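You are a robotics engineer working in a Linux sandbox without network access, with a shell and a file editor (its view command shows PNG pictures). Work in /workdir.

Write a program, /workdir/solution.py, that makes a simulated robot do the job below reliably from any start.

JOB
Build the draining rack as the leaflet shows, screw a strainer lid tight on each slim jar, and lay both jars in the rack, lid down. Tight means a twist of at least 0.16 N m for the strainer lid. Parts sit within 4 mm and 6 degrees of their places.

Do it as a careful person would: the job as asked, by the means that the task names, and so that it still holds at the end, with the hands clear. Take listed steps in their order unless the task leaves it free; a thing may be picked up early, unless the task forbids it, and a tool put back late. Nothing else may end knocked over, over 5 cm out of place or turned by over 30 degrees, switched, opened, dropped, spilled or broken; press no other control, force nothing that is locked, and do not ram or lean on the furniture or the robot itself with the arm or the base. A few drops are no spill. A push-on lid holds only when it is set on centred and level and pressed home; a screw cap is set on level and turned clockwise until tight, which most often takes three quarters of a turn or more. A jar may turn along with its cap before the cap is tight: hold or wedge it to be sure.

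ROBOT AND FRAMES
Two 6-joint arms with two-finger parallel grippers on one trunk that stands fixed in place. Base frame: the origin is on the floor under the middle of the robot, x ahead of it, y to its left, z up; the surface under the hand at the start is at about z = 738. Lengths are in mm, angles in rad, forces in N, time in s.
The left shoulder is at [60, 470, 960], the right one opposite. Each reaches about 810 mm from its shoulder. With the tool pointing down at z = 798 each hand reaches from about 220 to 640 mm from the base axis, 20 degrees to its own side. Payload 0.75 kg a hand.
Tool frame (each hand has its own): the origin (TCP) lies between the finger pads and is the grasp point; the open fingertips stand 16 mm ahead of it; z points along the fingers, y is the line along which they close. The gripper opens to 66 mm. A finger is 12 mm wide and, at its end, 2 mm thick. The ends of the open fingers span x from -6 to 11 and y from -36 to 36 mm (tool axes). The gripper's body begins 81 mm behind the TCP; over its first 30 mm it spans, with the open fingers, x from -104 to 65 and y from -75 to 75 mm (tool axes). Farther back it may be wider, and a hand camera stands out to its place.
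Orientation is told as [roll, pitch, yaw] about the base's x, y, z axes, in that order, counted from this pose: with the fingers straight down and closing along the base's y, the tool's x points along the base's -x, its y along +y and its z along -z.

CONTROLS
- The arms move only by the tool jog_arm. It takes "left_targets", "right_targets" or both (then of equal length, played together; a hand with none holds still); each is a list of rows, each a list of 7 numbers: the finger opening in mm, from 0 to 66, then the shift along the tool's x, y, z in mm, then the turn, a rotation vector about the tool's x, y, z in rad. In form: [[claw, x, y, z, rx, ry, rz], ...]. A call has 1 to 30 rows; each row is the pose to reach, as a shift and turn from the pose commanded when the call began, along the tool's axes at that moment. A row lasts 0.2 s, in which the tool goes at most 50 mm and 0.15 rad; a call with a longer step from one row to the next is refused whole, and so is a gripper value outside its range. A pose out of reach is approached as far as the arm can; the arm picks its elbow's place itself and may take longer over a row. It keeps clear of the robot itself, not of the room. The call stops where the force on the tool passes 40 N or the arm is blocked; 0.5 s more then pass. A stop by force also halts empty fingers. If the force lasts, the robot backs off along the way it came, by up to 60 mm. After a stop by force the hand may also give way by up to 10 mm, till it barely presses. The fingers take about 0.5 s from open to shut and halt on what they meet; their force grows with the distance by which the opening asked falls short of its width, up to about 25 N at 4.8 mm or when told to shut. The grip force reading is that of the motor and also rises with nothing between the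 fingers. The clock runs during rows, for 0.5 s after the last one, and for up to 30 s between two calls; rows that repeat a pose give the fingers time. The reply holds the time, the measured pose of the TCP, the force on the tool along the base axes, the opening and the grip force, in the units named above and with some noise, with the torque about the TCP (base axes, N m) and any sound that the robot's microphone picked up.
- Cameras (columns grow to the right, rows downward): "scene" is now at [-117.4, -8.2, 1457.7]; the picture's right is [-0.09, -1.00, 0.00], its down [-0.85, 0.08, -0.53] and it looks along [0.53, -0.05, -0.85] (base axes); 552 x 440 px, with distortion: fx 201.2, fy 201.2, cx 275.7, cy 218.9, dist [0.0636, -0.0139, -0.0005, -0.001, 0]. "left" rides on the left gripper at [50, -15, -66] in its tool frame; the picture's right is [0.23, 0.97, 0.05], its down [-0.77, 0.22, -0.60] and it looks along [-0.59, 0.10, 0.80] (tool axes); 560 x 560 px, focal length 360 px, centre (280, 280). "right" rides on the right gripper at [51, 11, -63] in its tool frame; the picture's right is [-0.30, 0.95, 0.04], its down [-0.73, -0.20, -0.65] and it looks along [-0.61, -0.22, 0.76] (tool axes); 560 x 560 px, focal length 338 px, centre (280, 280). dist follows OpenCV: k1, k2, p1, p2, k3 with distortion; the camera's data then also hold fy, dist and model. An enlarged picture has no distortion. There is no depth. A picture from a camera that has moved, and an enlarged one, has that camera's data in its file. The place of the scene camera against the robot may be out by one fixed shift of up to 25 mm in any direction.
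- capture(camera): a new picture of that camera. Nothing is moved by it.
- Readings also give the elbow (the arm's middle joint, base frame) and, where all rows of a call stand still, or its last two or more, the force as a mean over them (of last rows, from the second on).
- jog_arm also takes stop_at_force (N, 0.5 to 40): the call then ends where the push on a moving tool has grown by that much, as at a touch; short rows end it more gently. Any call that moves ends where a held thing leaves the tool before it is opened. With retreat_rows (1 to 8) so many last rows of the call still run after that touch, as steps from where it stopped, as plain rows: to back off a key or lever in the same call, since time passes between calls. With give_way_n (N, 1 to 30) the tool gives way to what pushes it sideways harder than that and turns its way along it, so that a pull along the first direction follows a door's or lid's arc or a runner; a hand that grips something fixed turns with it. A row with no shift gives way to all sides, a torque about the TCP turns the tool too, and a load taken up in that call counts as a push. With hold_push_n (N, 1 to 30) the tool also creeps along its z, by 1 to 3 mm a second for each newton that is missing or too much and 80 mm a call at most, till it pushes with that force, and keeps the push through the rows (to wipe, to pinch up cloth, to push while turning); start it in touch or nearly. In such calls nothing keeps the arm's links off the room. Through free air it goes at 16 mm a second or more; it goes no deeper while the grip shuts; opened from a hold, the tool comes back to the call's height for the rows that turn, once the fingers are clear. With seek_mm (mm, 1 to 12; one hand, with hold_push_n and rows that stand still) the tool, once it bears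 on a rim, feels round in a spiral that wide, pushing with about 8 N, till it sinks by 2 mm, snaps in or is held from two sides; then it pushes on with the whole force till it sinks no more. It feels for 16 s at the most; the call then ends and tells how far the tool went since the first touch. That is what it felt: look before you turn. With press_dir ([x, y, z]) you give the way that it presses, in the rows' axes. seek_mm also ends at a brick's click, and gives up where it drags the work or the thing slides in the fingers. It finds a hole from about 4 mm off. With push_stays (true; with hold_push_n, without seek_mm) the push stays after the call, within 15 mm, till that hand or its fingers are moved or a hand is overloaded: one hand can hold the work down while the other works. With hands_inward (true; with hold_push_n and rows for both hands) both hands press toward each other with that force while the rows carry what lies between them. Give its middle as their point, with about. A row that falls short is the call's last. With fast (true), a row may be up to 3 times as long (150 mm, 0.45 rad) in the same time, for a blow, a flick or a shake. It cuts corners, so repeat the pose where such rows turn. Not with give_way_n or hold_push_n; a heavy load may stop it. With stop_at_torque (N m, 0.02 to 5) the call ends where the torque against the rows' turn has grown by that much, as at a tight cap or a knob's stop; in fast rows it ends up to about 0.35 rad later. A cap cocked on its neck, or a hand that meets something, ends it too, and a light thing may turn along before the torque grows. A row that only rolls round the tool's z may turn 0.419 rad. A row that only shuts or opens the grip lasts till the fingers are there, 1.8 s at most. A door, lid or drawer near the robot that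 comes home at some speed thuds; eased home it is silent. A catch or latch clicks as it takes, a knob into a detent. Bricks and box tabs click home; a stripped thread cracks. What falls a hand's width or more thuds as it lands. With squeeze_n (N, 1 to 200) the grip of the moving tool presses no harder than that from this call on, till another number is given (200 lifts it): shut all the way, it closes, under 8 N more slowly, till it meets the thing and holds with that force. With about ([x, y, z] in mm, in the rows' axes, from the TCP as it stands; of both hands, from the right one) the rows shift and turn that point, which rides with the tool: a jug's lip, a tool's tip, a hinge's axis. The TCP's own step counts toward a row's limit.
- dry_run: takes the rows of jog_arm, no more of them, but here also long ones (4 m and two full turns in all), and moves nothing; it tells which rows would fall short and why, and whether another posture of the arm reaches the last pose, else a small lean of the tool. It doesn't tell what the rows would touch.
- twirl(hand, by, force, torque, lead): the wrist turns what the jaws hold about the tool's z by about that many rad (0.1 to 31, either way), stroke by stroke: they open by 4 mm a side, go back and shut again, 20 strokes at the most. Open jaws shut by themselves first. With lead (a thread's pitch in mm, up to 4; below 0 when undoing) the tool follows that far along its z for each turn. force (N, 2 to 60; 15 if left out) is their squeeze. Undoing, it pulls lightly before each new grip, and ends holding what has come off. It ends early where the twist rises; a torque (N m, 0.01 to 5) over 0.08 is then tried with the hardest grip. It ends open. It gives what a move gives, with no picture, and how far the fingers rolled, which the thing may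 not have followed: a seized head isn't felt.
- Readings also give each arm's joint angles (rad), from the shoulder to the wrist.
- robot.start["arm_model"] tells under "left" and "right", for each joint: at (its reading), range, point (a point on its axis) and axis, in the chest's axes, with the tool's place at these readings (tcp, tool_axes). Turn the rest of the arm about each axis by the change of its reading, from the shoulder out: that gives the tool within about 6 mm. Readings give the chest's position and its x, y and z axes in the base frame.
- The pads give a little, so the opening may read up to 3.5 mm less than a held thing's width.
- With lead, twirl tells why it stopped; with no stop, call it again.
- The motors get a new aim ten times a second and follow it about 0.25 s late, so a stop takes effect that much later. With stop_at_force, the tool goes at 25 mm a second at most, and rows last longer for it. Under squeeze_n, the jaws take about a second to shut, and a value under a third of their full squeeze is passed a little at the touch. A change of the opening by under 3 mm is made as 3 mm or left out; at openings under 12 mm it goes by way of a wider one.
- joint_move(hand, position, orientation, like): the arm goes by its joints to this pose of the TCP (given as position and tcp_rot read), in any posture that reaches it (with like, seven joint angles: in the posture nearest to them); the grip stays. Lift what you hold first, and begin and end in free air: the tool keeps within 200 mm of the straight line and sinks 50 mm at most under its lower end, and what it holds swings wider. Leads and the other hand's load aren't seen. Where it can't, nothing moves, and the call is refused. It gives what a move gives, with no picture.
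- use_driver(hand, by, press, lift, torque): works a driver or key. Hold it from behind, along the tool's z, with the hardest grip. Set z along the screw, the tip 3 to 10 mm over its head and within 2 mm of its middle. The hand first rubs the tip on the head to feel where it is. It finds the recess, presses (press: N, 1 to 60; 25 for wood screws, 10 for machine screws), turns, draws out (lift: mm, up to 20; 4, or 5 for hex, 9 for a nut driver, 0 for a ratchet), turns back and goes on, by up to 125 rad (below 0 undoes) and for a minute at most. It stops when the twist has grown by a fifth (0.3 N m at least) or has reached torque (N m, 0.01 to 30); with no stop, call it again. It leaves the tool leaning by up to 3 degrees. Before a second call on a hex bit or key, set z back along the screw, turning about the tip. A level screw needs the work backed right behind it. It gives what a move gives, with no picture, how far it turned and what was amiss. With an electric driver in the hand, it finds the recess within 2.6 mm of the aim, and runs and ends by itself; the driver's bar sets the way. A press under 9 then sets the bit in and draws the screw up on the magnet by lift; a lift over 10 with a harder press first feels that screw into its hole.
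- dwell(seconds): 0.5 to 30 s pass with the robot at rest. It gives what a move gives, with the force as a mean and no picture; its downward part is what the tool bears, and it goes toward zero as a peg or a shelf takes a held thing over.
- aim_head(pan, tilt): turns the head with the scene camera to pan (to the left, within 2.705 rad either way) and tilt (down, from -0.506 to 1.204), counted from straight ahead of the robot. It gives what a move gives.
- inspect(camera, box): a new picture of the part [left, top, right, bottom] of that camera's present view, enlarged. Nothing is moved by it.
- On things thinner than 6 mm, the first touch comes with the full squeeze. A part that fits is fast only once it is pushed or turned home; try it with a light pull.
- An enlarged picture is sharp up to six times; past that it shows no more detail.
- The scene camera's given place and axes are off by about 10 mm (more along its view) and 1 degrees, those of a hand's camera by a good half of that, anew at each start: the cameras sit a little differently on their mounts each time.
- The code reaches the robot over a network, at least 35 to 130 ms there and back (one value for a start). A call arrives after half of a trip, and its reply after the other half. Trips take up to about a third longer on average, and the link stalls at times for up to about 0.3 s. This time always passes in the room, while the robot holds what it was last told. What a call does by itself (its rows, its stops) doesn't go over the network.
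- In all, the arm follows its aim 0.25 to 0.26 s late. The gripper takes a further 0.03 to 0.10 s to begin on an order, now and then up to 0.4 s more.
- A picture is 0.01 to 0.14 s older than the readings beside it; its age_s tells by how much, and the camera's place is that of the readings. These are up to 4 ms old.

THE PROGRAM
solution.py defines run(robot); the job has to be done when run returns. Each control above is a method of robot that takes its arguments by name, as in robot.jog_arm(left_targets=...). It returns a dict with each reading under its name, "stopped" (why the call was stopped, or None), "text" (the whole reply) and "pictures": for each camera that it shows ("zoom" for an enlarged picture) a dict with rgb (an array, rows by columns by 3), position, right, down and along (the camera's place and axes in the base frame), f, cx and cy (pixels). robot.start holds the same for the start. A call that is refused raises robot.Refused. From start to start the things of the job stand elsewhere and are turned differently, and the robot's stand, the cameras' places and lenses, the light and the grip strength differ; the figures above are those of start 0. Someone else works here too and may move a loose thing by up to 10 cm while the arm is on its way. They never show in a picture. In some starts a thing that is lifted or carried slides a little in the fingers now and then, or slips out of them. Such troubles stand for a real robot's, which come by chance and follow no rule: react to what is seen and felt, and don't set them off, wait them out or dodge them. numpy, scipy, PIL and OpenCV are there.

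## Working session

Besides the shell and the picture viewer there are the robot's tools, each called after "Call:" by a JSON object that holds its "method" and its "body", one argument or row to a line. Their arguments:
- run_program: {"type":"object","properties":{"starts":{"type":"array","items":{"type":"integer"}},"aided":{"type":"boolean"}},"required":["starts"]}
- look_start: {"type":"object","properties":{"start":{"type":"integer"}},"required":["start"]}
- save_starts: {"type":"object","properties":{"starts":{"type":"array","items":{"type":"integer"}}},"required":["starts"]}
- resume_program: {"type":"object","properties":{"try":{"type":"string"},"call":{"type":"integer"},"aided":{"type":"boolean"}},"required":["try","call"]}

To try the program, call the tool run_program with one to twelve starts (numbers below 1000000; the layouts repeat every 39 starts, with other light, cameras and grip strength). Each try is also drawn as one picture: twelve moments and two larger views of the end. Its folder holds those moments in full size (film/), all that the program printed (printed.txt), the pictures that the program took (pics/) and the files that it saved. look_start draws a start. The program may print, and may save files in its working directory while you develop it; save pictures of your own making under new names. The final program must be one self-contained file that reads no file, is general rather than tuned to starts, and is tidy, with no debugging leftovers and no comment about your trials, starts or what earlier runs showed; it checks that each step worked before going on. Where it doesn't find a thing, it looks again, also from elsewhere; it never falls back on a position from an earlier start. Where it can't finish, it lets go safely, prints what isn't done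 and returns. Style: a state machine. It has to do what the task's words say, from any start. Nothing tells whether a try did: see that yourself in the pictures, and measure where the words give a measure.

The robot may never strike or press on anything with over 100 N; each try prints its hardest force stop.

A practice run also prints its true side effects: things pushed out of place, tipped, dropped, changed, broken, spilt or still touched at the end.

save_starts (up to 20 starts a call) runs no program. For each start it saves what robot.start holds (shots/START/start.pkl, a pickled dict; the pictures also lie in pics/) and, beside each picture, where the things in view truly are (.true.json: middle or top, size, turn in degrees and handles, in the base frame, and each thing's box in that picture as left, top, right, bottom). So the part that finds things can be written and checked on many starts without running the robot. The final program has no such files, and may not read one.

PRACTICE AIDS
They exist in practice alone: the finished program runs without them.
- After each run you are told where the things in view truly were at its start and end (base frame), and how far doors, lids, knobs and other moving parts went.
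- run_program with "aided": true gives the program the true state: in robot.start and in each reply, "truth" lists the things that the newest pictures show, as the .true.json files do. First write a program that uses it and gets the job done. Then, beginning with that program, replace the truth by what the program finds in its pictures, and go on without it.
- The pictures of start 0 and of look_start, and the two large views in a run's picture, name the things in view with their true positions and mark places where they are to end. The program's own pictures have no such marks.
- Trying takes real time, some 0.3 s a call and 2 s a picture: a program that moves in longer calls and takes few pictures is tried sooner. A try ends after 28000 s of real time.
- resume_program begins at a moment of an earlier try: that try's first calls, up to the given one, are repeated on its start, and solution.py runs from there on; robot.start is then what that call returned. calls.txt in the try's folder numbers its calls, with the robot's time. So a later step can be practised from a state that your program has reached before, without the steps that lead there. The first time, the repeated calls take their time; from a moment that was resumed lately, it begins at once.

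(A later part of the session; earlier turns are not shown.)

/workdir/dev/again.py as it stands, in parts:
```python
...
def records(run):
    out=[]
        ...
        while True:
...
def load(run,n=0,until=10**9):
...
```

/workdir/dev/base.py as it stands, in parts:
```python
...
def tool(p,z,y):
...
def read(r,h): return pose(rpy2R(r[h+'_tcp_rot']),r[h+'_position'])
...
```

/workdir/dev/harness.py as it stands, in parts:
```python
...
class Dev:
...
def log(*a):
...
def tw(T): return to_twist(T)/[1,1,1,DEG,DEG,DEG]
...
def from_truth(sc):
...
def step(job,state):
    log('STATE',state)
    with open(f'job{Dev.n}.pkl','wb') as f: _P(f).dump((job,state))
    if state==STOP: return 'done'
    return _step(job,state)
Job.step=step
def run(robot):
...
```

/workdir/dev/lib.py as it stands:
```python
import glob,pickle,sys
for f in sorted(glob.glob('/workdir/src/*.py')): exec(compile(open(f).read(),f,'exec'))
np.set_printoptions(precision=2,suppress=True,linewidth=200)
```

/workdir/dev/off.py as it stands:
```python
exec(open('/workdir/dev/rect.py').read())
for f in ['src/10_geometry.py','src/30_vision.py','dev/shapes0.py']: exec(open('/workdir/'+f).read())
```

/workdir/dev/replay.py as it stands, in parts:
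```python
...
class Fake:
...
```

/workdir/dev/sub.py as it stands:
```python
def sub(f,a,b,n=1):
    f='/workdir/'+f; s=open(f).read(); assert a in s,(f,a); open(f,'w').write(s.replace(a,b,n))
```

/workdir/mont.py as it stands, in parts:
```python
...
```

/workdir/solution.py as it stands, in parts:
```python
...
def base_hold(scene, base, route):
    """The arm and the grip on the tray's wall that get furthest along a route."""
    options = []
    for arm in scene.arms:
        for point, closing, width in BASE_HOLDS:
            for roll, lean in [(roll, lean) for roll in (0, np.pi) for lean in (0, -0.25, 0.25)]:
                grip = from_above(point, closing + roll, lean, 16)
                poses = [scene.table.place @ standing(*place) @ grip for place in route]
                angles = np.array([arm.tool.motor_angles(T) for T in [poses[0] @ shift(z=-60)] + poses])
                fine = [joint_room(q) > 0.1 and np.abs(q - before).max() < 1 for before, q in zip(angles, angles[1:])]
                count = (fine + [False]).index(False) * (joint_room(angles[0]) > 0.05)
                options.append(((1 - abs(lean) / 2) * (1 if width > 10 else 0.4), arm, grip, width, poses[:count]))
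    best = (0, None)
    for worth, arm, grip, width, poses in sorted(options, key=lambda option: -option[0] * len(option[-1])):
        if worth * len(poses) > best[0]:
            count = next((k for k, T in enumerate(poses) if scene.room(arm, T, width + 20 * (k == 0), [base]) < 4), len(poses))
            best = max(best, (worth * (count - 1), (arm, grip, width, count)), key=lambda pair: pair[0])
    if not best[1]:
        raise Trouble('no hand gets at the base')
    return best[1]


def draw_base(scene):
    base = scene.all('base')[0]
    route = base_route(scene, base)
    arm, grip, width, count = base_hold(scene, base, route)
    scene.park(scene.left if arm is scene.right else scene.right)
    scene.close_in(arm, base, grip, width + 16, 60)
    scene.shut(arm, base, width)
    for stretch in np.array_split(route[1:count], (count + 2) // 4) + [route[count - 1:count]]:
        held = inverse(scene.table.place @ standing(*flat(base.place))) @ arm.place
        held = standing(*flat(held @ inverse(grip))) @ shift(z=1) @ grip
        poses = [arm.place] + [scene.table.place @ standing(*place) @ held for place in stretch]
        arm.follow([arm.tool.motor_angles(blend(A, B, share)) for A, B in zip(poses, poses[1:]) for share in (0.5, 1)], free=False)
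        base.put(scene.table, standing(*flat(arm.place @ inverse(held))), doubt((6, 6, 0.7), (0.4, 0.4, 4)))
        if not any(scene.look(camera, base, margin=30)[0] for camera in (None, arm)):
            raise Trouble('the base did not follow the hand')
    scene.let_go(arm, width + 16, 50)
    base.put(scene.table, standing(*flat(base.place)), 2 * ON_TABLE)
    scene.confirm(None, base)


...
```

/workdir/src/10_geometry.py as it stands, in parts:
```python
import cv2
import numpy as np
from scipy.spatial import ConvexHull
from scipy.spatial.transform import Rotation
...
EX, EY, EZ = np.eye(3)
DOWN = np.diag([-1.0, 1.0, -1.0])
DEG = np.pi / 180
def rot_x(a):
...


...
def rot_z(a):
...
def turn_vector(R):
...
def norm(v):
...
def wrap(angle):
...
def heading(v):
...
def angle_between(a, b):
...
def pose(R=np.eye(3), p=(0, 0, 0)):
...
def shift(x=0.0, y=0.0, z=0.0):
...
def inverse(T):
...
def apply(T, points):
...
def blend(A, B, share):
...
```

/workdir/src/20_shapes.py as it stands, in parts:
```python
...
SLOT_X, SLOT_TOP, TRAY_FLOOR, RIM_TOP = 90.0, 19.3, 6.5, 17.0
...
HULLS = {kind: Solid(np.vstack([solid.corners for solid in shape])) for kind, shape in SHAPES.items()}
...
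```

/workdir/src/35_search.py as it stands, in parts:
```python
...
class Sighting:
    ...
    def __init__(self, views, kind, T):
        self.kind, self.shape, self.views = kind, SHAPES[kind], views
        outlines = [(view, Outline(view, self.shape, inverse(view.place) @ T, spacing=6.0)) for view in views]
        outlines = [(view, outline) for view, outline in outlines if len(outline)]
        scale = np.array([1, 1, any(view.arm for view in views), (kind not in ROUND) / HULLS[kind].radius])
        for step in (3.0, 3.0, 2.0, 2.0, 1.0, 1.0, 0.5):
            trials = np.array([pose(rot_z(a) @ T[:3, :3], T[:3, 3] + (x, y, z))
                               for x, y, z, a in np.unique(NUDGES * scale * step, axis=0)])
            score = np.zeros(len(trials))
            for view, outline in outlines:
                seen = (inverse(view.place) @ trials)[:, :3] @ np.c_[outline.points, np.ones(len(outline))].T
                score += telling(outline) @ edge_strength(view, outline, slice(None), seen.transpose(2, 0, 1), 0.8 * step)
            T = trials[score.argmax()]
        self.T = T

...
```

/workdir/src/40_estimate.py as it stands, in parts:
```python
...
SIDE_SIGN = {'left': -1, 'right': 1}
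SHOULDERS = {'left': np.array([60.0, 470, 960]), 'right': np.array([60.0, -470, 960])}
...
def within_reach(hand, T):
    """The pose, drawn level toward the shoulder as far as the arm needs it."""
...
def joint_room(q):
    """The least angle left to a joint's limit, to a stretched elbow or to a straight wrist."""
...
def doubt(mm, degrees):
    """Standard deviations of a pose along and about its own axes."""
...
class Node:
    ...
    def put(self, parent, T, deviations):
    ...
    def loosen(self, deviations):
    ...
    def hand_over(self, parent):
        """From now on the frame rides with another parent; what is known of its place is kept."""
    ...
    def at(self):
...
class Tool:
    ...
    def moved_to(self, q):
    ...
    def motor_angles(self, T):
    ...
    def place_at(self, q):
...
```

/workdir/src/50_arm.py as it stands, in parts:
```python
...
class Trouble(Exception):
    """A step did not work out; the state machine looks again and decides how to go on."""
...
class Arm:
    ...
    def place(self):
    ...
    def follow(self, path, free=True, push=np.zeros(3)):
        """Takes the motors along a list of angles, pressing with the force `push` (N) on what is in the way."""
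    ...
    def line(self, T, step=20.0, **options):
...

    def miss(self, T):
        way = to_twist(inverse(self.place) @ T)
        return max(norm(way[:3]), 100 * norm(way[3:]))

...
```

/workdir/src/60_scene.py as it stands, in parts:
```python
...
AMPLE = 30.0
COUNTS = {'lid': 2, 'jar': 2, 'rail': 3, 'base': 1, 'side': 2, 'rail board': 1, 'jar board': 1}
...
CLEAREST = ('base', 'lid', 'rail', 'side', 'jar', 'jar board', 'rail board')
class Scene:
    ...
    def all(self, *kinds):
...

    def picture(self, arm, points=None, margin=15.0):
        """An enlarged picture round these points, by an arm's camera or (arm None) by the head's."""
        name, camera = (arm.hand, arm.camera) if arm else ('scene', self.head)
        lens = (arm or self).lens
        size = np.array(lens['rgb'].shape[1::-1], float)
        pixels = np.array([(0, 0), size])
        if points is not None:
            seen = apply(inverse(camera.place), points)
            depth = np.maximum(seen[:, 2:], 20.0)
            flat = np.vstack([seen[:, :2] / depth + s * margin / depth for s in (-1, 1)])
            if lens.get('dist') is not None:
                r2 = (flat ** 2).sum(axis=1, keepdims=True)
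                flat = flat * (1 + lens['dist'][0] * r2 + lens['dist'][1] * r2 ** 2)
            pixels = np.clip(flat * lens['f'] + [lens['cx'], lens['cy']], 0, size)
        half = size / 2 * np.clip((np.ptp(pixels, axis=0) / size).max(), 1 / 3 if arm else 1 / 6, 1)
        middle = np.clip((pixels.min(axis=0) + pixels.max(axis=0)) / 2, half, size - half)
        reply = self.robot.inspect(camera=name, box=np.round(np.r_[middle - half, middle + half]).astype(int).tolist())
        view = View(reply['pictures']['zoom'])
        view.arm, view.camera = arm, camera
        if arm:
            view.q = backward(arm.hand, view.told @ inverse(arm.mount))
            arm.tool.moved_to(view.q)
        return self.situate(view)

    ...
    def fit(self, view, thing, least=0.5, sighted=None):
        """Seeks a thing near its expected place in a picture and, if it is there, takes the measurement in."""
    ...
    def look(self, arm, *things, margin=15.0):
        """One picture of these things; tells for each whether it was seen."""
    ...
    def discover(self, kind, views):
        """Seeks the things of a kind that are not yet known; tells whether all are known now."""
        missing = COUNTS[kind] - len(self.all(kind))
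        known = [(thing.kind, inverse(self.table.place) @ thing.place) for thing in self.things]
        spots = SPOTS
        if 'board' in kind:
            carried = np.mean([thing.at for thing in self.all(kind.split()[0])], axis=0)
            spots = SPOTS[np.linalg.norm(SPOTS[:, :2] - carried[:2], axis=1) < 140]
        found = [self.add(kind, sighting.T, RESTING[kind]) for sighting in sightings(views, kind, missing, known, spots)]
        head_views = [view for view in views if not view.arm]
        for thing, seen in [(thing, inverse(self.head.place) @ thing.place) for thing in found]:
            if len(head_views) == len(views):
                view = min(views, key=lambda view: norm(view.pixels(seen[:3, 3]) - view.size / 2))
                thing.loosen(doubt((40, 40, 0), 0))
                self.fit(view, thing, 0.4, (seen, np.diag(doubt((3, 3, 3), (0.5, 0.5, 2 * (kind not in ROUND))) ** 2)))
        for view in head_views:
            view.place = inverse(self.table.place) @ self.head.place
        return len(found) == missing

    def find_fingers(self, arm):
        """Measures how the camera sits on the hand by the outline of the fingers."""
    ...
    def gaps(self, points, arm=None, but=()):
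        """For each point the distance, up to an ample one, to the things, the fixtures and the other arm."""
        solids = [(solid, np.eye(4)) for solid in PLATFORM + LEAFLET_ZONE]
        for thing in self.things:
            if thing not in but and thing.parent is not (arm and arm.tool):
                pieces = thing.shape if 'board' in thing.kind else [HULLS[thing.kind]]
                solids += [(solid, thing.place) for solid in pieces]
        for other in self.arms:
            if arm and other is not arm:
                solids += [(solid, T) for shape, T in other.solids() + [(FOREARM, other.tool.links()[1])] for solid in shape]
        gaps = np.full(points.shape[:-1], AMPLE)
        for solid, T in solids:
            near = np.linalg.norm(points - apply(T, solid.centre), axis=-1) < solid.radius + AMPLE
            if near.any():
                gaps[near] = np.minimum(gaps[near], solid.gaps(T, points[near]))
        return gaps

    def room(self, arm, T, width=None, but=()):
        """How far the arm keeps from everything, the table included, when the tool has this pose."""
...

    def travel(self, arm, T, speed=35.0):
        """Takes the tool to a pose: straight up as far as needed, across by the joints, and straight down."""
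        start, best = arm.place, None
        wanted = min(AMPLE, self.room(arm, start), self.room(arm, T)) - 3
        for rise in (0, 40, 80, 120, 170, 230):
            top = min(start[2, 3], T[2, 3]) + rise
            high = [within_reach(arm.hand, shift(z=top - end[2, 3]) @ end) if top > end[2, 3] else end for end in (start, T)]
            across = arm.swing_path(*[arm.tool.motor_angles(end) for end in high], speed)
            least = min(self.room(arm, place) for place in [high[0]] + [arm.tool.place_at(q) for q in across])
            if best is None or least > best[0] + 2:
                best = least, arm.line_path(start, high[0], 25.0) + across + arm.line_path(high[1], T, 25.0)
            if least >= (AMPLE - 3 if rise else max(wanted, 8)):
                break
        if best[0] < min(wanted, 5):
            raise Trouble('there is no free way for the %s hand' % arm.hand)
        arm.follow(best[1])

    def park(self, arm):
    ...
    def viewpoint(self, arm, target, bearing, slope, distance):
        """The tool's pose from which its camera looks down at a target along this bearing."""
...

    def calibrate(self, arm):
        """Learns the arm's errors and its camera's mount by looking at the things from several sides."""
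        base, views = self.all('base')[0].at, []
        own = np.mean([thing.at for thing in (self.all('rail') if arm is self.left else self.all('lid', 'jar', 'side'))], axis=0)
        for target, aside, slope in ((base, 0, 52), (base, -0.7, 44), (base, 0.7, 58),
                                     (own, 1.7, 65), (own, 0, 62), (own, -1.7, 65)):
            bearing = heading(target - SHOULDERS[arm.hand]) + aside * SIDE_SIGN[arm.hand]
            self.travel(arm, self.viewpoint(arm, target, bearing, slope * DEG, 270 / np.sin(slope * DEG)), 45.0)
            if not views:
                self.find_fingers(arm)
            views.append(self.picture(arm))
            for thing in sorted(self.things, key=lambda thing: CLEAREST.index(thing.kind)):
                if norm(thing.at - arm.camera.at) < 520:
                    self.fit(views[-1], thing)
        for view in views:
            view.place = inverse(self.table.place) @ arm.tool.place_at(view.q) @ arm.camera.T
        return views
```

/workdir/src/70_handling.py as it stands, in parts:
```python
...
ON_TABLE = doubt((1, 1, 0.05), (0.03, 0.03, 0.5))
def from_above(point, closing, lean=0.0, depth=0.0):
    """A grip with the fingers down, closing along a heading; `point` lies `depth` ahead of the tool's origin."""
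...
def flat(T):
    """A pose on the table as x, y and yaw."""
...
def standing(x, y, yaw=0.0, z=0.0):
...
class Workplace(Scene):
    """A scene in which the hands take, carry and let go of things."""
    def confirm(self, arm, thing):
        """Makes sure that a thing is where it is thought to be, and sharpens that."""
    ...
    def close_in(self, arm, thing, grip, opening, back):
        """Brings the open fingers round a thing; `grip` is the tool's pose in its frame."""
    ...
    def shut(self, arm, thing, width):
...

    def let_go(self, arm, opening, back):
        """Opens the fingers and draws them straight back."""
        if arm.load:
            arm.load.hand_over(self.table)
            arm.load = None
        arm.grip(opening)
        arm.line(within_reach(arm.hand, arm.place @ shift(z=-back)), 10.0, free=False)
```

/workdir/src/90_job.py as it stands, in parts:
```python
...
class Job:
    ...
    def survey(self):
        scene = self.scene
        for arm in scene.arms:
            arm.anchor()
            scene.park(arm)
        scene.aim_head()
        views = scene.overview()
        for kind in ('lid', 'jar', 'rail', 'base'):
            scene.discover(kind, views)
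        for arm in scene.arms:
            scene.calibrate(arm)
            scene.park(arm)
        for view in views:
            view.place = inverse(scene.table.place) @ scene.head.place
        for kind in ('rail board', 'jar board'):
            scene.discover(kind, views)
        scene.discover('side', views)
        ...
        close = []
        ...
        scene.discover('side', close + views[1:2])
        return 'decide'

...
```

View /workdir/pics/a.png

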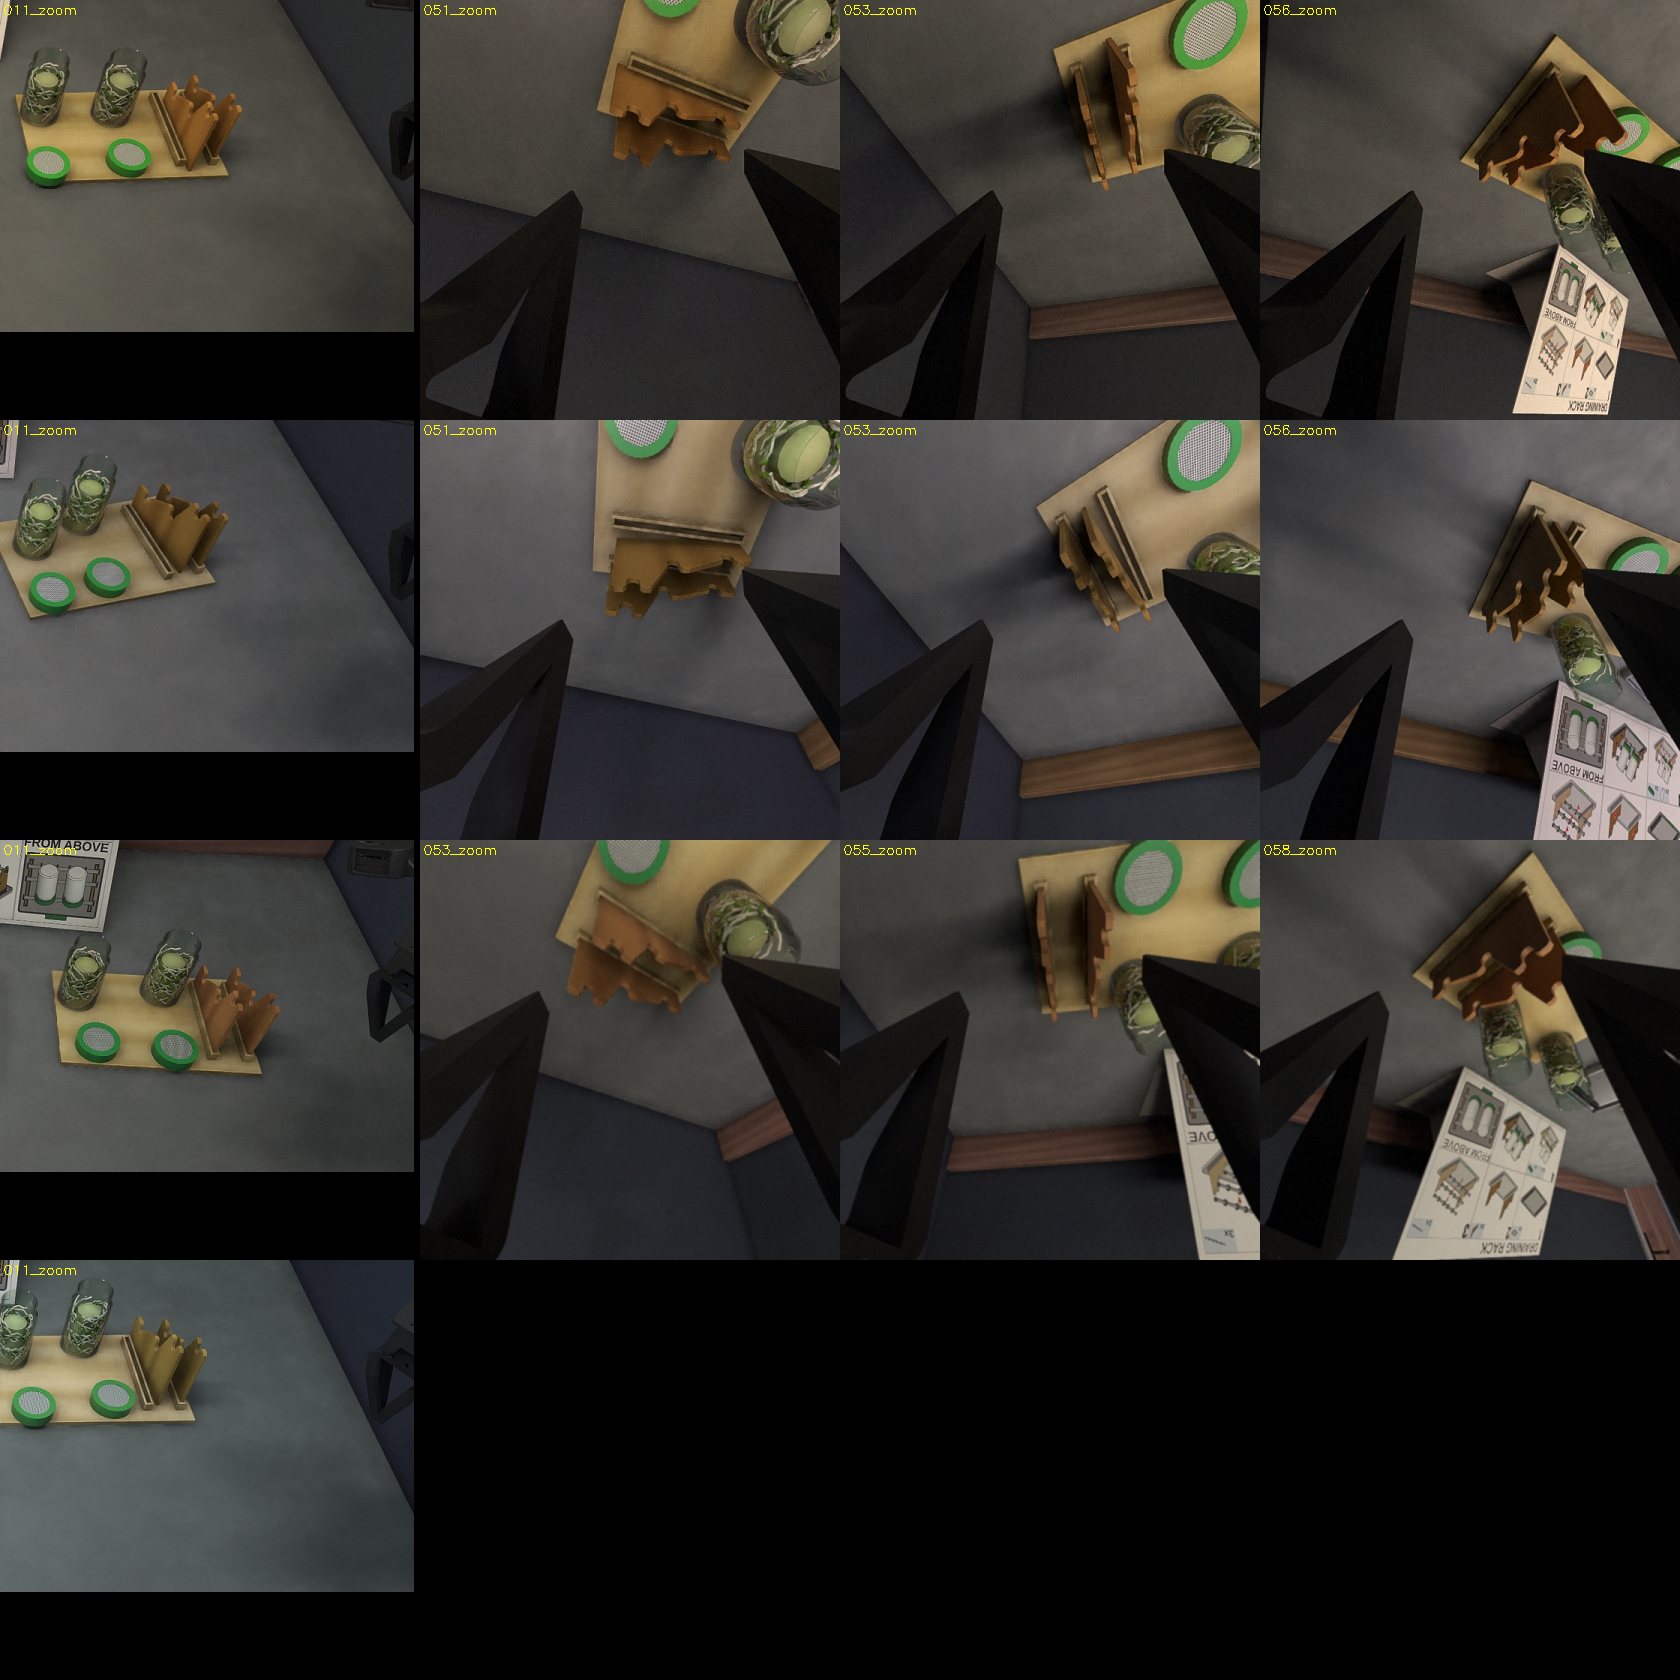

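```bash
cd /workdir && cat > dev/rd.py <<'EOF'
"""readings: rd.py run hand from to"""
from again import *
run,h,a,b=sys.argv[1],sys.argv[2],int(sys.argv[3]),int(sys.argv[4])
first=min(int(f.split('job')[-1][:-4]) for f in glob.glob(f'/workdir/runs/{run}/job*.pkl'))
for n,(name,kw,r) in enumerate([x for x in records(run) if not isinstance(x[2],str)],first):
    if a<=n<=b and name!='inspect' and (h+'_targets' in kw or name!='jog_arm'):
        print(n,r['t'],len(kw.get(h+'_targets',[])),r[h+'_position'],'F',r[h+'_force'],'M',r[h+'_torque'],'w',r[h+'_gripper_width'],r[h+'_grip_force'],r.get('sound') or '')
EOF
./py dev/rd.py 013_start0 right 45 85; cd runs/013_start0/ov; python ../../../mont.py ../../../pics/a.png 4 0.7 0050.jpg 0053.jpg 0057.jpg 0061.jpg 0073.jpg 0078.jpg 0080.jpg 0082.jpg
```

```text
45 112.6 26 [482.7, -103.1, 826.3] F [1.6, 0.5, 2.4] M [-0.07, 0.1, -0.02] w 66.0 0.1 
47 114.2 4 [482.3, -103.2, 810.0] F [-0.3, 0.5, 2.1] M [-0.1, 0.06, 0.04] w 42.0 0.0 
49 116.9 10 [482.5, -102.9, 764.2] F [-0.6, -0.4, 1.9] M [-0.09, 0.14, 0.02] w 42.0 0.0 
51 118.5 3 [482.3, -103.0, 763.7] F [-2.5, -2.5, 3.0] M [0.05, 0.0, 0.02] w 25.7 25.0 
52 121.0 10 [389.2, -62.1, 763.8] F [7.2, 8.5, -5.5] M [-0.05, 0.05, 0.33] w 26.3 25.4 
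54 123.4 8 [342.4, -17.6, 764.6] F [-2.4, -5.3, -1.3] M [0.08, -0.1, 0.44] w 28.2 25.1 
56 126.0 9 [319.8, 30.3, 765.2] F [1.1, -1.5, 1.0] M [-0.15, 0.13, 0.52] w 32.0 24.8 
58 128.5 9 [324.2, 65.6, 765.5] F [-1.7, -9.0, 0.5] M [0.09, -0.07, 0.64] w 36.3 24.9 
60 130.1 4 [325.5, 68.6, 765.7] F [-3.2, -10.3, 1.0] M [0.14, 0.0, 0.64] w 36.1 25.3 
62 131.7 3 [324.1, 69.0, 765.2] F [5.7, 9.9, 6.1] M [-0.34, 0.05, 0.03] w 42.1 0.3 
63 134.4 11 [324.1, 68.6, 821.0] F [7.1, 14.5, -1.5] M [-0.07, 0.06, 0.05] w 41.8 0.0 
65 137.9 12 [305.8, 4.8, 824.8] F [4.4, 7.9, -2.4] M [-0.11, 0.04, -0.02] w 65.8 0.0 
67 139.5 4 [305.5, 4.0, 810.4] F [-0.1, 1.5, 2.9] M [-0.15, 0.09, -0.04] w 41.8 0.1 
68 140.7 3 [304.5, 1.7, 808.8] F [-1.0, -2.9, 2.3] M [0.14, -0.07, -0.02] w 41.8 0.1 
69 141.8 3 [302.3, 2.7, 808.9] F [1.7, 1.1, -2.9] M [0.08, -0.12, 0.02] w 41.8 0.1 
70 143.0 3 [304.3, 5.9, 812.3] F [0.8, 3.1, -2.5] M [-0.08, 0.04, 0.0] w 41.8 0.1 
72 145.8 10 [304.0, 4.0, 765.6] F [-0.7, -0.1, 3.1] M [-0.1, -0.01, -0.02] w 41.8 0.0 
74 147.1 3 [304.1, 4.1, 765.6] F [2.5, 3.6, -3.7] M [0.08, -0.04, -0.01] w 41.8 0.1 
75 148.3 3 [302.9, 4.3, 765.1] F [4.1, 7.9, -2.7] M [-0.08, 0.05, -0.01] w 41.8 0.0 
76 149.7 3 [303.0, 4.2, 765.1] F [2.7, 4.1, 0.1] M [0.16, -0.05, 0.02] w 25.7 25.1 
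77 152.2 10 [294.8, 40.1, 764.9] F [-0.8, -7.5, 0.0] M [-0.05, -0.06, 0.42] w 29.1 24.9 
79 155.3 12 [300.9, 50.5, 765.3] F [2.0, 1.9, -1.5] M [0.16, -0.07, 0.54] w 33.7 24.8 
81 157.0 4 [311.5, 50.6, 765.9] F [-2.4, -7.7, 0.8] M [0.14, -0.04, 0.53] w 33.7 25.1 
83 158.7 3 [310.7, 50.5, 767.0] F [-4.4, -9.1, 1.1] M [0.13, -0.09, 0.01] w 41.6 0.1 
84 161.2 10 [310.8, 50.6, 817.2] F [0.2, 1.6, -2.8] M [0.15, 0.0, -0.02] w 41.6 0.0 
```

View /workdir/pics/a.png

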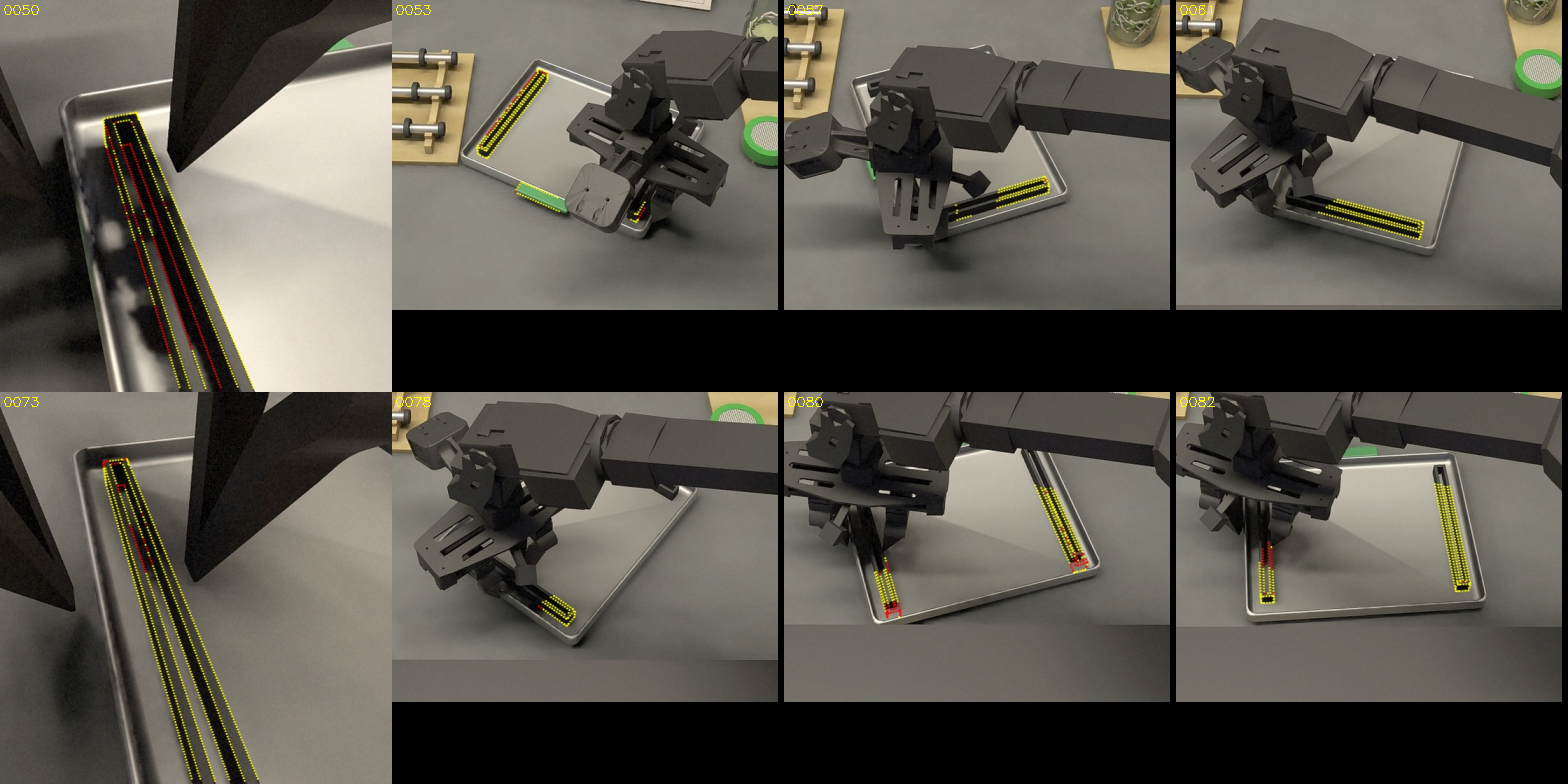

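```bash
cd /workdir && cat > src/72_base.py <<'EOF'
# ---------------------------------------------------------------- drawing the base to where both hands reach it

RACK_PLACE = np.array([297.0, -50.0, np.pi / 2])
BASE_EDGE = np.array([complex(x, y) for x in range(-110, 111, 22) for y in range(-85, 86, 17)
                      if abs(x) == 110 or abs(y) == 85] + [complex(x, -97) for x in (-30, 0, 30)])
Hold = namedtuple('Hold', 'point closing width lever')  # `lever` is the torque it bears per unit of the base's drag
BASE_HOLDS = ([Hold(complex(x, y), 0, 26.0, 40.0) for x in (-97, 97) for y in (-52, 0, 52)]
              + [Hold(complex(x, y), np.pi / 2, 3.0, 18.0) for x in (-55, 0, 55) for y in (-83.5, 83.5) if x or y > 0]
              + [Hold(-89.5j, np.pi / 2, 15.0, 25.0)])
FRICTION_RADIUS = 75.0


def base_is_placed(base):
    x, y, yaw = flat(base.place) - RACK_PLACE
    return -20 < x < 12 and abs(y) < 25 and abs(wrap(yaw)) < 6 * DEG


class SlidePlan:
    """From every place of the base, the cheapest way to the rack's place: clear of things, with few and easy grips."""
    CELL, FIRST, SHAPE = np.array([15, 15, 7.5 * DEG]), np.array([-1, -9, 0]), (24, 24, 48)
    NEW_GRIP = 120.0

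    def __init__(self, scene, base):
        cells = np.indices(self.SHAPE).reshape(3, -1).T
        self.places = RACK_PLACE + (cells + self.FIRST) * self.CELL
        self.grips = [None] + [(arm, hold) for arm in scene.arms for hold in BASE_HOLDS]
        middles, spins, count = self.places[:, :2] @ [1, 1j], np.exp(1j * self.places[:, 2]), len(cells)
        floor = np.stack(np.meshgrid(np.arange(0, 900, 4), np.arange(-500, 500, 4), scene.table.at[2] + [5, RIM_TOP],
                                     indexing='ij'), axis=-1)
        free = np.where(floor[..., 0] > 230, scene.gaps(floor, but=[base]), AMPLE).min(axis=-1)
        edge = (middles[:, None] + spins[:, None] * BASE_EDGE + 2 + 502j) / 4
        crowding = 6 * np.maximum(1 - free[edge.real.astype(int), edge.imag.astype(int)].min(axis=1) / 26, 0) ** 2
        links = []
        for layer, (arm, hold) in list(enumerate(self.grips))[1:]:
            spots = middles + spins * hold.point
            reach = np.abs(spots - complex(*SHOULDERS[arm.hand][:2]))
            usable = (reach < 625) & (spots.real > 240) & (crowding < 9)
            for tall in scene.all('jar', 'side'):
                usable &= np.abs(spots - complex(*tall.at[:2])) > 100
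            here = np.flatnonzero(usable)
            strain = 1 + crowding ** 2 + crowding + np.maximum(reach - 580, 0) / 40
            links.append((here, layer * count + here, np.full(len(here), self.NEW_GRIP)))
            for step in np.indices((3, 3, 3)).reshape(3, -1).T[:13] - 1:
                there = np.ravel_multi_index((cells[here] + step).T, self.SHAPE, mode=('clip', 'clip', 'wrap'))
                move, angle = complex(*(step * self.CELL)[:2]), step[2] * self.CELL[2]
                length = np.hypot(abs(move), FRICTION_RADIUS * angle)
                offset = spins[here] * np.exp(0.5j * angle) * hold.point
                lever = (FRICTION_RADIUS ** 2 * angle - (offset.conj() * move).imag) / length
                cost = length * (strain[here] + (lever / hold.lever) ** 2)
                valid = usable[there] & (cells[there] - cells[here] == step)[:, :2].all(axis=1)
                links.append((layer * count + here[valid], layer * count + there[valid], cost[valid]))
        starts, ends, costs = map(np.concatenate, zip(*links))
        graph = csr_matrix((costs, (starts, ends)), shape=(len(self.grips) * count,) * 2)
        self.onward = dijkstra(graph, directed=False, indices=self.cell(RACK_PLACE), return_predecessors=True)[1]

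    def cell(self, place):
        index = np.round((place - RACK_PLACE) / self.CELL).astype(int) - self.FIRST
        return np.ravel_multi_index(index, self.SHAPE, mode=('clip', 'clip', 'wrap'))

    def leg(self, place):
        """The next arm and hold, and the places through which they take the base."""
        node, count, route = self.onward[self.cell(place)], len(self.places), []
        if node < 0:
            raise Trouble('no hand gets at the base')
        arm, hold = self.grips[node // count]
        while node >= count:
            route.append(self.places[node % count])
            node = self.onward[node]
        route = np.array([place] + route[1:])
        route[:, 2] = np.unwrap(route[:, 2])
        route[1:-1] = (route[:-2] + route[1:-1] + route[2:]) / 3
        return arm, hold, route


def base_grip(scene, base, arm, hold, route):
    """The roll and lean of the hand that get furthest along a route, and how many places that is."""
    options = []
    for lean, roll in product((0, -0.17, 0.17, -0.35, 0.35), (0, np.pi)):
        grip = from_above((hold.point.real, hold.point.imag, 9 + 4 * abs(lean)), hold.closing + roll, lean, 16)
        poses = [base.place @ grip @ shift(z=-55)] + [scene.table.place @ standing(*place) @ grip for place in route]
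        options.append((scene.passable(arm, poses, hold.width + 16, [base]) - 1, grip))
    count, grip = max(options, key=lambda option: option[0])
    if count < 2:
        raise Trouble('no hand gets at the base')
    return grip, count


def draw_base(scene):
    base = scene.all('base')[0]
    arm, hold, route = SlidePlan(scene, base).leg(flat(base.place))
    grip, count = base_grip(scene, base, arm, hold, route)
    scene.park(scene.other(arm))
    scene.close_in(arm, base, grip, hold.width + 16, 55)
    scene.shut(arm, base, hold.width)
    for stretch in np.array_split(route[1:count], (count + 1) // 3) + [route[count - 1:count]]:
        held = standing(*flat(inverse(base.place) @ arm.place @ inverse(grip)), 1.0) @ grip
        poses = [arm.place] + [scene.table.place @ standing(*place) @ held for place in stretch]
        if angle_between(held[:3, 1], grip[:3, 1]) > 22 * DEG or scene.passable(arm, poses, None, [base], 0) < len(poses):
            break
        arm.follow([arm.tool.motor_angles(blend(A, B, share)) for A, B in zip(poses, poses[1:]) for share in (0.33, 0.67, 1)],
                   free=False)
        base.put(scene.table, standing(*flat(arm.place @ inverse(held))), doubt((5, 5, 0.7), (0.4, 0.4, 3)))
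        if not any([scene.look(camera, base, margin=30)[0] for camera in (None, arm)]):
            raise Trouble('the base did not follow the hand')
    scene.let_go(arm, hold.width + 20, 50)
    base.put(scene.table, standing(*flat(base.place)), 2 * ON_TABLE)
    scene.confirm(None, base)


EOF
cat > /tmp/ed.py <<'EOF'
from sub import sub
sub('src/10_geometry.py','import cv2\nimport numpy as np\n','from collections import namedtuple\nfrom itertools import product\n\nimport cv2\nimport numpy as np\nfrom scipy.sparse import csr_matrix\nfrom scipy.sparse.csgraph import dijkstra\n')
sub('src/60_scene.py','''    def travel(self''','''    def passable(self, arm, poses, width=None, but=(), margin=1.0):
        """How many of these tool poses the arm can take one after the other."""
        before = arm.tool.motor_angles(poses[0])
        for count, T in enumerate(poses):
            q = arm.tool.motor_angles(T)
            if joint_room(q) < 0.07 * margin or np.abs(q - before).max() > 1.5 or self.room(arm, T, width, but) < 4 * margin:
                return count
            before = q
        return len(poses)

    def travel(self''')
sub('src/60_scene.py','''    def picture(self''','''    def other(self, arm):
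        return self.left if arm is self.right else self.right

    def picture(self''')
EOF
./py /tmp/ed.py; cat > dev/t_base.py <<'EOF'
from replay import *
import json
for k in range(12):
    st=pickle.load(open(f'/workdir/shots/{k}/start.pkl','rb'));sc=Workplace(Fake(dict(start=st)))
    D=json.load(open(glob.glob(f'/workdir/shots/{k}/pics/*scene.true.json')[0]));Dev.truth=D if isinstance(D,list) else D['things'];from_truth(sc)
    for a in sc.arms: a.tool.moved_to(a.tool.motor_angles(pose(rot_z(0.5 * SIDE_SIGN[a.hand]) @ DOWN, (290, -470 * SIDE_SIGN[a.hand], 1010))))
    b=sc.all('base')[0];t0=time.time();out=[]
    while not base_is_placed(b) and len(out)<6:
        arm,h,r=SlidePlan(sc,b).leg(flat(b.place))
        try: g,c=base_grip(sc,b,arm,h,r)
        except Trouble: out.append(('FAIL',arm.hand,h));break
        gap=sc.gaps(np.array([apply(sc.table.place @ standing(*p), np.c_[BASE_EDGE.real,BASE_EDGE.imag,BASE_EDGE.real*0+5]) for p in r[:c]]),but=[b]).min(1)
        out.append((arm.hand[0],h.point,c,len(r),int(gap[0]),int(gap.min())));b.T=standing(*r[c-1])
    print(k,out,'%.0fs'%(time.time()-t0))
EOF
./py dev/t_base.py
```

```text
0 [('r', (-0-89.5j), 36, 36, 19, 19)] 1s
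1 [('r', (97+52j), 8, 8, 30, 30), ('r', (-97+0j), 10, 10, 30, 30)] 2s
2 [('l', (97-52j), 12, 12, 30, 18)] 1s
3 [('r', (-97+52j), 12, 12, 29, 25), ('r', (97-52j), 8, 8, 30, 27)] 2s
4 [('r', (97+0j), 13, 13, 30, 8), ('r', (-97+52j), 14, 15, 30, 12), ('r', (-97+52j), 2, 2, 27, 27)] 3s
5 [('r', (97-52j), 16, 18, 15, 14), ('FAIL', 'right', Hold(point=(-97+52j), closing=0, width=26.0, lever=40.0))] 2s
6 [('r', (-97+0j), 27, 27, 30, 27)] 1s
7 [('r', (-97+52j), 12, 13, 30, 24), ('r', (-97+52j), 2, 2, 30, 30)] 2s
8 [('r', (97+0j), 11, 11, 27, 27), ('r', (-97+52j), 12, 14, 30, 27), ('r', (-97+52j), 3, 3, 27, 27)] 3s
9 [('l', (-97+52j), 11, 11, 30, 30), ('l', (97+0j), 9, 9, 30, 30)] 1s
10 [('l', (-97+0j), 15, 16, 29, 16), ('l', (97+0j), 10, 10, 30, 29)] 2s
11 [('r', (97+52j), 7, 7, 22, 22), ('r', (-97+0j), 10, 10, 22, 22)] 1s
```

```bash
cd /workdir && cat > /tmp/ed.py <<'EOF'
from sub import sub
f='src/72_base.py'
sub(f,'spots.real > 240','spots.real > 255')
sub(f,'def __init__(self, scene, base):','def __init__(self, scene, base, grips):')
sub(f,"self.grips = [None] + [(arm, hold) for arm in scene.arms for hold in BASE_HOLDS]","self.grips = [None] + grips")
s=open('/workdir/'+f).read()
a=s.index("def base_grip("); b=s.index("    scene.park(scene.other")
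s=s[:a]+'''def next_slide(scene, base):
    """An arm, its hold on the base, the hand's pose there, and the route as far as it gets with that."""
    grips = list(product(scene.arms, BASE_HOLDS))
    while grips:
        arm, hold, route = SlidePlan(scene, base, grips).leg(flat(base.place))
        options = []
        for lean, roll in product((0, -0.17, 0.17, -0.35, 0.35), (0, np.pi)):
            grip = from_above((hold.point.real, hold.point.imag, 9 + 4 * abs(lean)), hold.closing + roll, lean, 16)
            poses = [base.place @ grip @ shift(z=-55)] + [scene.table.place @ standing(*place) @ grip for place in route]
            options.append((scene.passable(arm, poses, hold.width + 16, [base]) - 1, grip))
        count, grip = max(options, key=lambda option: option[0])
        if count >= min(len(route), 4):
            return arm, hold, grip, route[:count]
        grips.remove((arm, hold))
    raise Trouble('no hand gets at the base')


def draw_base(scene):
    base = scene.all('base')[0]
    for arm in scene.arms:
        scene.park(arm)
    arm, hold, grip, route = next_slide(scene, base)
'''+s[b:].split('\n',1)[1]
s=s.replace("np.array_split(route[1:count], (count + 1) // 3) + [route[count - 1:count]]","np.array_split(route[1:], (len(route) + 2) // 3) + [route[-1:]]")
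open('/workdir/'+f,'w').write(s)
sub('dev/t_base.py','''        arm,h,r=SlidePlan(sc,b).leg(flat(b.place))
        try: g,c=base_grip(sc,b,arm,h,r)''','''        try: arm,h,g,r=next_slide(sc,b);c=len(r)''')
EOF
./py /tmp/ed.py; ./py dev/t_base.py
```

```text
0 [('r', (-0-89.5j), 35, 35, 19, 19)] 1s
1 [('r', (97+52j), 8, 8, 30, 30), ('r', (-97+0j), 10, 10, 30, 30)] 2s
2 [('l', (97-52j), 12, 12, 30, 18)] 1s
3 [('r', (-97+52j), 12, 12, 29, 25), ('r', (97-52j), 8, 8, 30, 27)] 2s
4 [('l', (-97+52j), 14, 14, 30, 16), ('l', (97+0j), 10, 10, 30, 27)] 2s
5 [('r', (97-52j), 18, 18, 15, 14), ('l', (97-52j), 16, 16, 30, 22)] 2s
6 [('r', (-97+0j), 26, 26, 30, 27)] 1s
7 [('r', (-97+0j), 13, 13, 30, 24)] 1s
8 [('r', (97+0j), 15, 15, 27, 26), ('r', (-97+0j), 10, 10, 30, 27)] 2s
9 [('l', (-97+52j), 11, 11, 30, 30), ('l', (97+0j), 9, 9, 30, 30)] 1s
10 [('l', (-97+0j), 15, 15, 29, 16), ('l', (97+0j), 10, 10, 30, 29)] 2s
11 [('r', (97+52j), 6, 6, 22, 22), ('r', (-97+0j), 11, 11, 30, 27)] 1s
```

```bash
cd /workdir && cat > /tmp/ed.py <<'EOF'
from sub import sub
f='src/60_scene.py'
s=open('/workdir/'+f).read()
a=s.index("    def calibrate(")
s=s[:a]+'''    def go_round(self, arm, target, stands, height=270.0):
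        """Looks at a place from several sides, which also teaches the arm's errors; gives the views."""
        views = []
        for aside, slope in stands:
            bearing = heading(target - SHOULDERS[arm.hand]) + aside * SIDE_SIGN[arm.hand]
            self.travel(arm, self.viewpoint(arm, target, bearing, slope * DEG, height / np.sin(slope * DEG)), 45.0)
            views.append(self.picture(arm))
            self.review(views[-1:], self.things)
        return views

    def review(self, views, things):
        """Fits things in views that a hand has taken while nothing was moved."""
        for view in views:
            tool, now = view.arm.tool, view.arm.tool.q
            tool.moved_to(view.q)
            for thing in sorted(things, key=lambda thing: CLEAREST.index(thing.kind)):
                if norm(thing.at - view.camera.at) < 520 and 'board' not in thing.kind:
                    self.fit(view, thing)
            tool.moved_to(now)


'''
s=s.replace('''        missing = COUNTS[kind] - len(self.all(kind))
''','''        missing = COUNTS[kind] - len(self.all(kind))
        for view in views:
            camera = view.arm.tool.place_at(view.q) @ view.camera.T if view.arm else self.head.place
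            view.place = inverse(self.table.place) @ camera
''').replace('''        for view in head_views:
            view.place = inverse(self.table.place) @ self.head.place
''','').replace('''        head_views = [view for view in views if not view.arm]
''','').replace("if len(head_views) == len(views):","if not any(view.arm for view in views):")
open('/workdir/'+f,'w').write(s)
sub('src/35_search.py',"any(view.arm for view in views), (kind","any(view.arm for view in views) and kind != 'side', (kind")
f='src/90_job.py'
s=open('/workdir/'+f).read()
a=s.index("        for arm in scene.arms:\n            scene.calibrate");b=s.index("        return 'decide'")
s=s[:a]+'''        for arm, kinds in ((scene.left, ['rail']), (scene.right, ['lid', 'jar'])):
            scene.park(scene.other(arm))
            scene.find_fingers(arm)
            scene.go_round(arm, scene.all('base')[0].at, ((0, 52), (-0.7, 44), (0.7, 58)))
            scene.go_round(arm, np.mean([thing.at for thing in scene.all(*kinds)], axis=0), ((1.7, 65), (0, 62), (-1.7, 65)))
        for kind in ('rail board', 'jar board'):
            scene.discover(kind, views)
        middle = np.mean([thing.at for thing in scene.all('lid', 'jar')], axis=0)
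        for board in scene.all('jar board'):
            if apply(inverse(board.place), middle)[0] > 0:
                board.T = board.T @ pose(rot_z(np.pi))
            middle = apply(board.place, (92, 0, 45))
        scene.discover('side', scene.go_round(scene.right, middle, ((-1, 60), (0.7, 55), (-0.2, 62)), 230.0) + views[1:2])
'''+s[b:]
s=s.replace("""        return 'done'

    def draw_base""","""        if empty_slots(self.scene):
            return 'fit_side'
        return 'done'

    def fit_side(self):
        fit_side(self.scene)
        return 'decide'

    def draw_base""")
s=s.replace("        scene.discover('side', scene.go_round(scene.right, middle, ((-1, 60), (0.7, 55), (-0.2, 62)), 230.0) + views[1:2])\n","""        close = scene.go_round(scene.right, middle, ((-1, 60), (0.7, 55), (-0.2, 62)), 230.0)
        scene.discover('side', close + views[1:2])
        scene.review(close, scene.all('side'))
""")
open('/workdir/'+f,'w').write(s)
sub('src/60_scene.py',"if 'board' in thing.kind else [HULLS","if thing.kind in ('side', 'jar board', 'rail board') else [HULLS")
sub('src/70_handling.py','''    def let_go(''','''    def pick_up(self, arm, thing, width, rise):
        """Shuts the fingers on a thing, lifts it and sees how it sits in them."""
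        self.shut(arm, thing, width)
        thing.hand_over(arm.tool)
        arm.load = thing
        arm.line(within_reach(arm.hand, shift(z=rise) @ arm.place), 6.0, free=False)
        thing.loosen(doubt(1.5, 2))
        if not any([self.look(camera, thing)[0] for camera in (None, arm)]):
            raise Trouble('the %s is not in the hand' % thing.kind)

    def measure(self, cameras, load, target, spot=None):
        """Looks at a held thing and the thing that is to take it."""
        load.loosen(doubt(0.3, 0.4))
        target.loosen(0.3 * ON_TABLE)
        for camera in cameras:
            view = self.picture(camera, apply(load.place, load.corners), 35.0)
            self.fit(view, target)
            self.fit(view, load)
        return inverse(target.place) @ load.place

    def let_go(''')
sub('src/50_arm.py','''    def miss(self''','''    def bringing(self, T):
        """The tool's pose that gives the load this pose."""
        return T @ inverse(self.load.T)

    def miss(self''')
EOF
./py /tmp/ed.py
cat > src/74_sides.py <<'EOF'
# ---------------------------------------------------------------- standing the sides in their slots

SIDE_HOLDS = ((25, 46), (32, 58), (0, 42), (38, 72), (38, 82), (-20, 36), (57, 82), (-54, 30))


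def seated(thing, origin, seat, mm=2.5, degrees=4.0):
    """Whether a thing has the pose `seat` in the frame of another."""
    off = inverse(origin.place @ seat) @ thing.place
    middle = HULLS[thing.kind].centre
    return norm(apply(off, middle) - middle) < mm and norm(turn_vector(off[:3, :3])) < degrees * DEG


def empty_slots(scene):
    base = scene.all('base')[0]
    seats = [shift(x, 0, TRAY_FLOOR) for x in (-SLOT_X, SLOT_X)]
    return [seat for seat in seats if not any(seated(side, base, seat) for side in scene.all('side'))]


def corner_first(seat, height, inset, tilt, across=0.0):
    """A side's pose with the foot corner under its high end this high over, and this far short of, its place."""
    return seat @ pose(rot_x(-tilt * DEG), (across, 64 - inset, height)) @ shift(y=-64)


def fit_side(scene):
    base, arm, seat = scene.all('base')[0], scene.right, empty_slots(scene)[0]
    scene.park(scene.left)
    options = []
    for side in scene.all('side'):
        if norm(side.at - base.at) > 130:
            for (rank, (y, z)), roll in product(enumerate(SIDE_HOLDS), (0, np.pi)):
                grip = from_above((0, y, z), roll, 0, 16)
                ends = [side.place @ shift(z=60) @ grip, base.place @ seat @ shift(z=60) @ grip]
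                if min(arm.room(T) for T in ends) > 0.1:
                    options.append((min(scene.room(arm, side.place @ grip, 15, [side]), 4) - 0.4 * rank - 0.1 * roll, side, grip))
    score, side, grip = max(options, key=lambda option: option[0])
    log('grip', score, tw(grip))
    scene.close_in(arm, side, grip, 15, 70)
    scene.pick_up(arm, side, 5, 35)
    log('held', tw(inverse(grip) @ inverse(side.T)), arm.width)
    depth = SLOT_TOP - TRAY_FLOOR
    scene.travel(arm, arm.bringing(base.place @ corner_first(seat, depth + 15, 8, 7)))
    scene.travel(scene.left, scene.viewpoint(scene.left, apply(base.place @ seat, (0, 0, 40)), -np.pi / 2, 40 * DEG, 250))
    cameras = (scene.left, None, arm)

    def go(*args, **kw):
        arm.line(arm.bringing(base.place @ corner_first(seat, *args)), 3.0, free=False, **kw)
        before = side.T
        off = inverse(seat) @ scene.measure(cameras, side, base)
        log('GO', args, 'corners', apply(off, (0, 64, 0)), apply(off, (0, -64, 0)), 'rot', tw(off)[3:], 'slip', tw(before @ inverse(side.T)), 'F', arm.reply['right_force'])
    go(depth + 12, 8, 7)
    go(depth + 7, 8, 7)
    go(depth + 3, 8, 7)
    go(depth - 5, 8, 7)
    go(1, 2, 7)
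    go(1, 1, 3)
    go(0, 0, 0)
    go(0, 0, 0, push=-8 * EZ)
    go(0, 0, 0)
    scene.let_go(arm, 20, 70)
    log('final', tw(inverse(seat) @ scene.measure(cameras, side, base)))


EOF
./build.sh dev/harness.py
```

```text
(no output)
```

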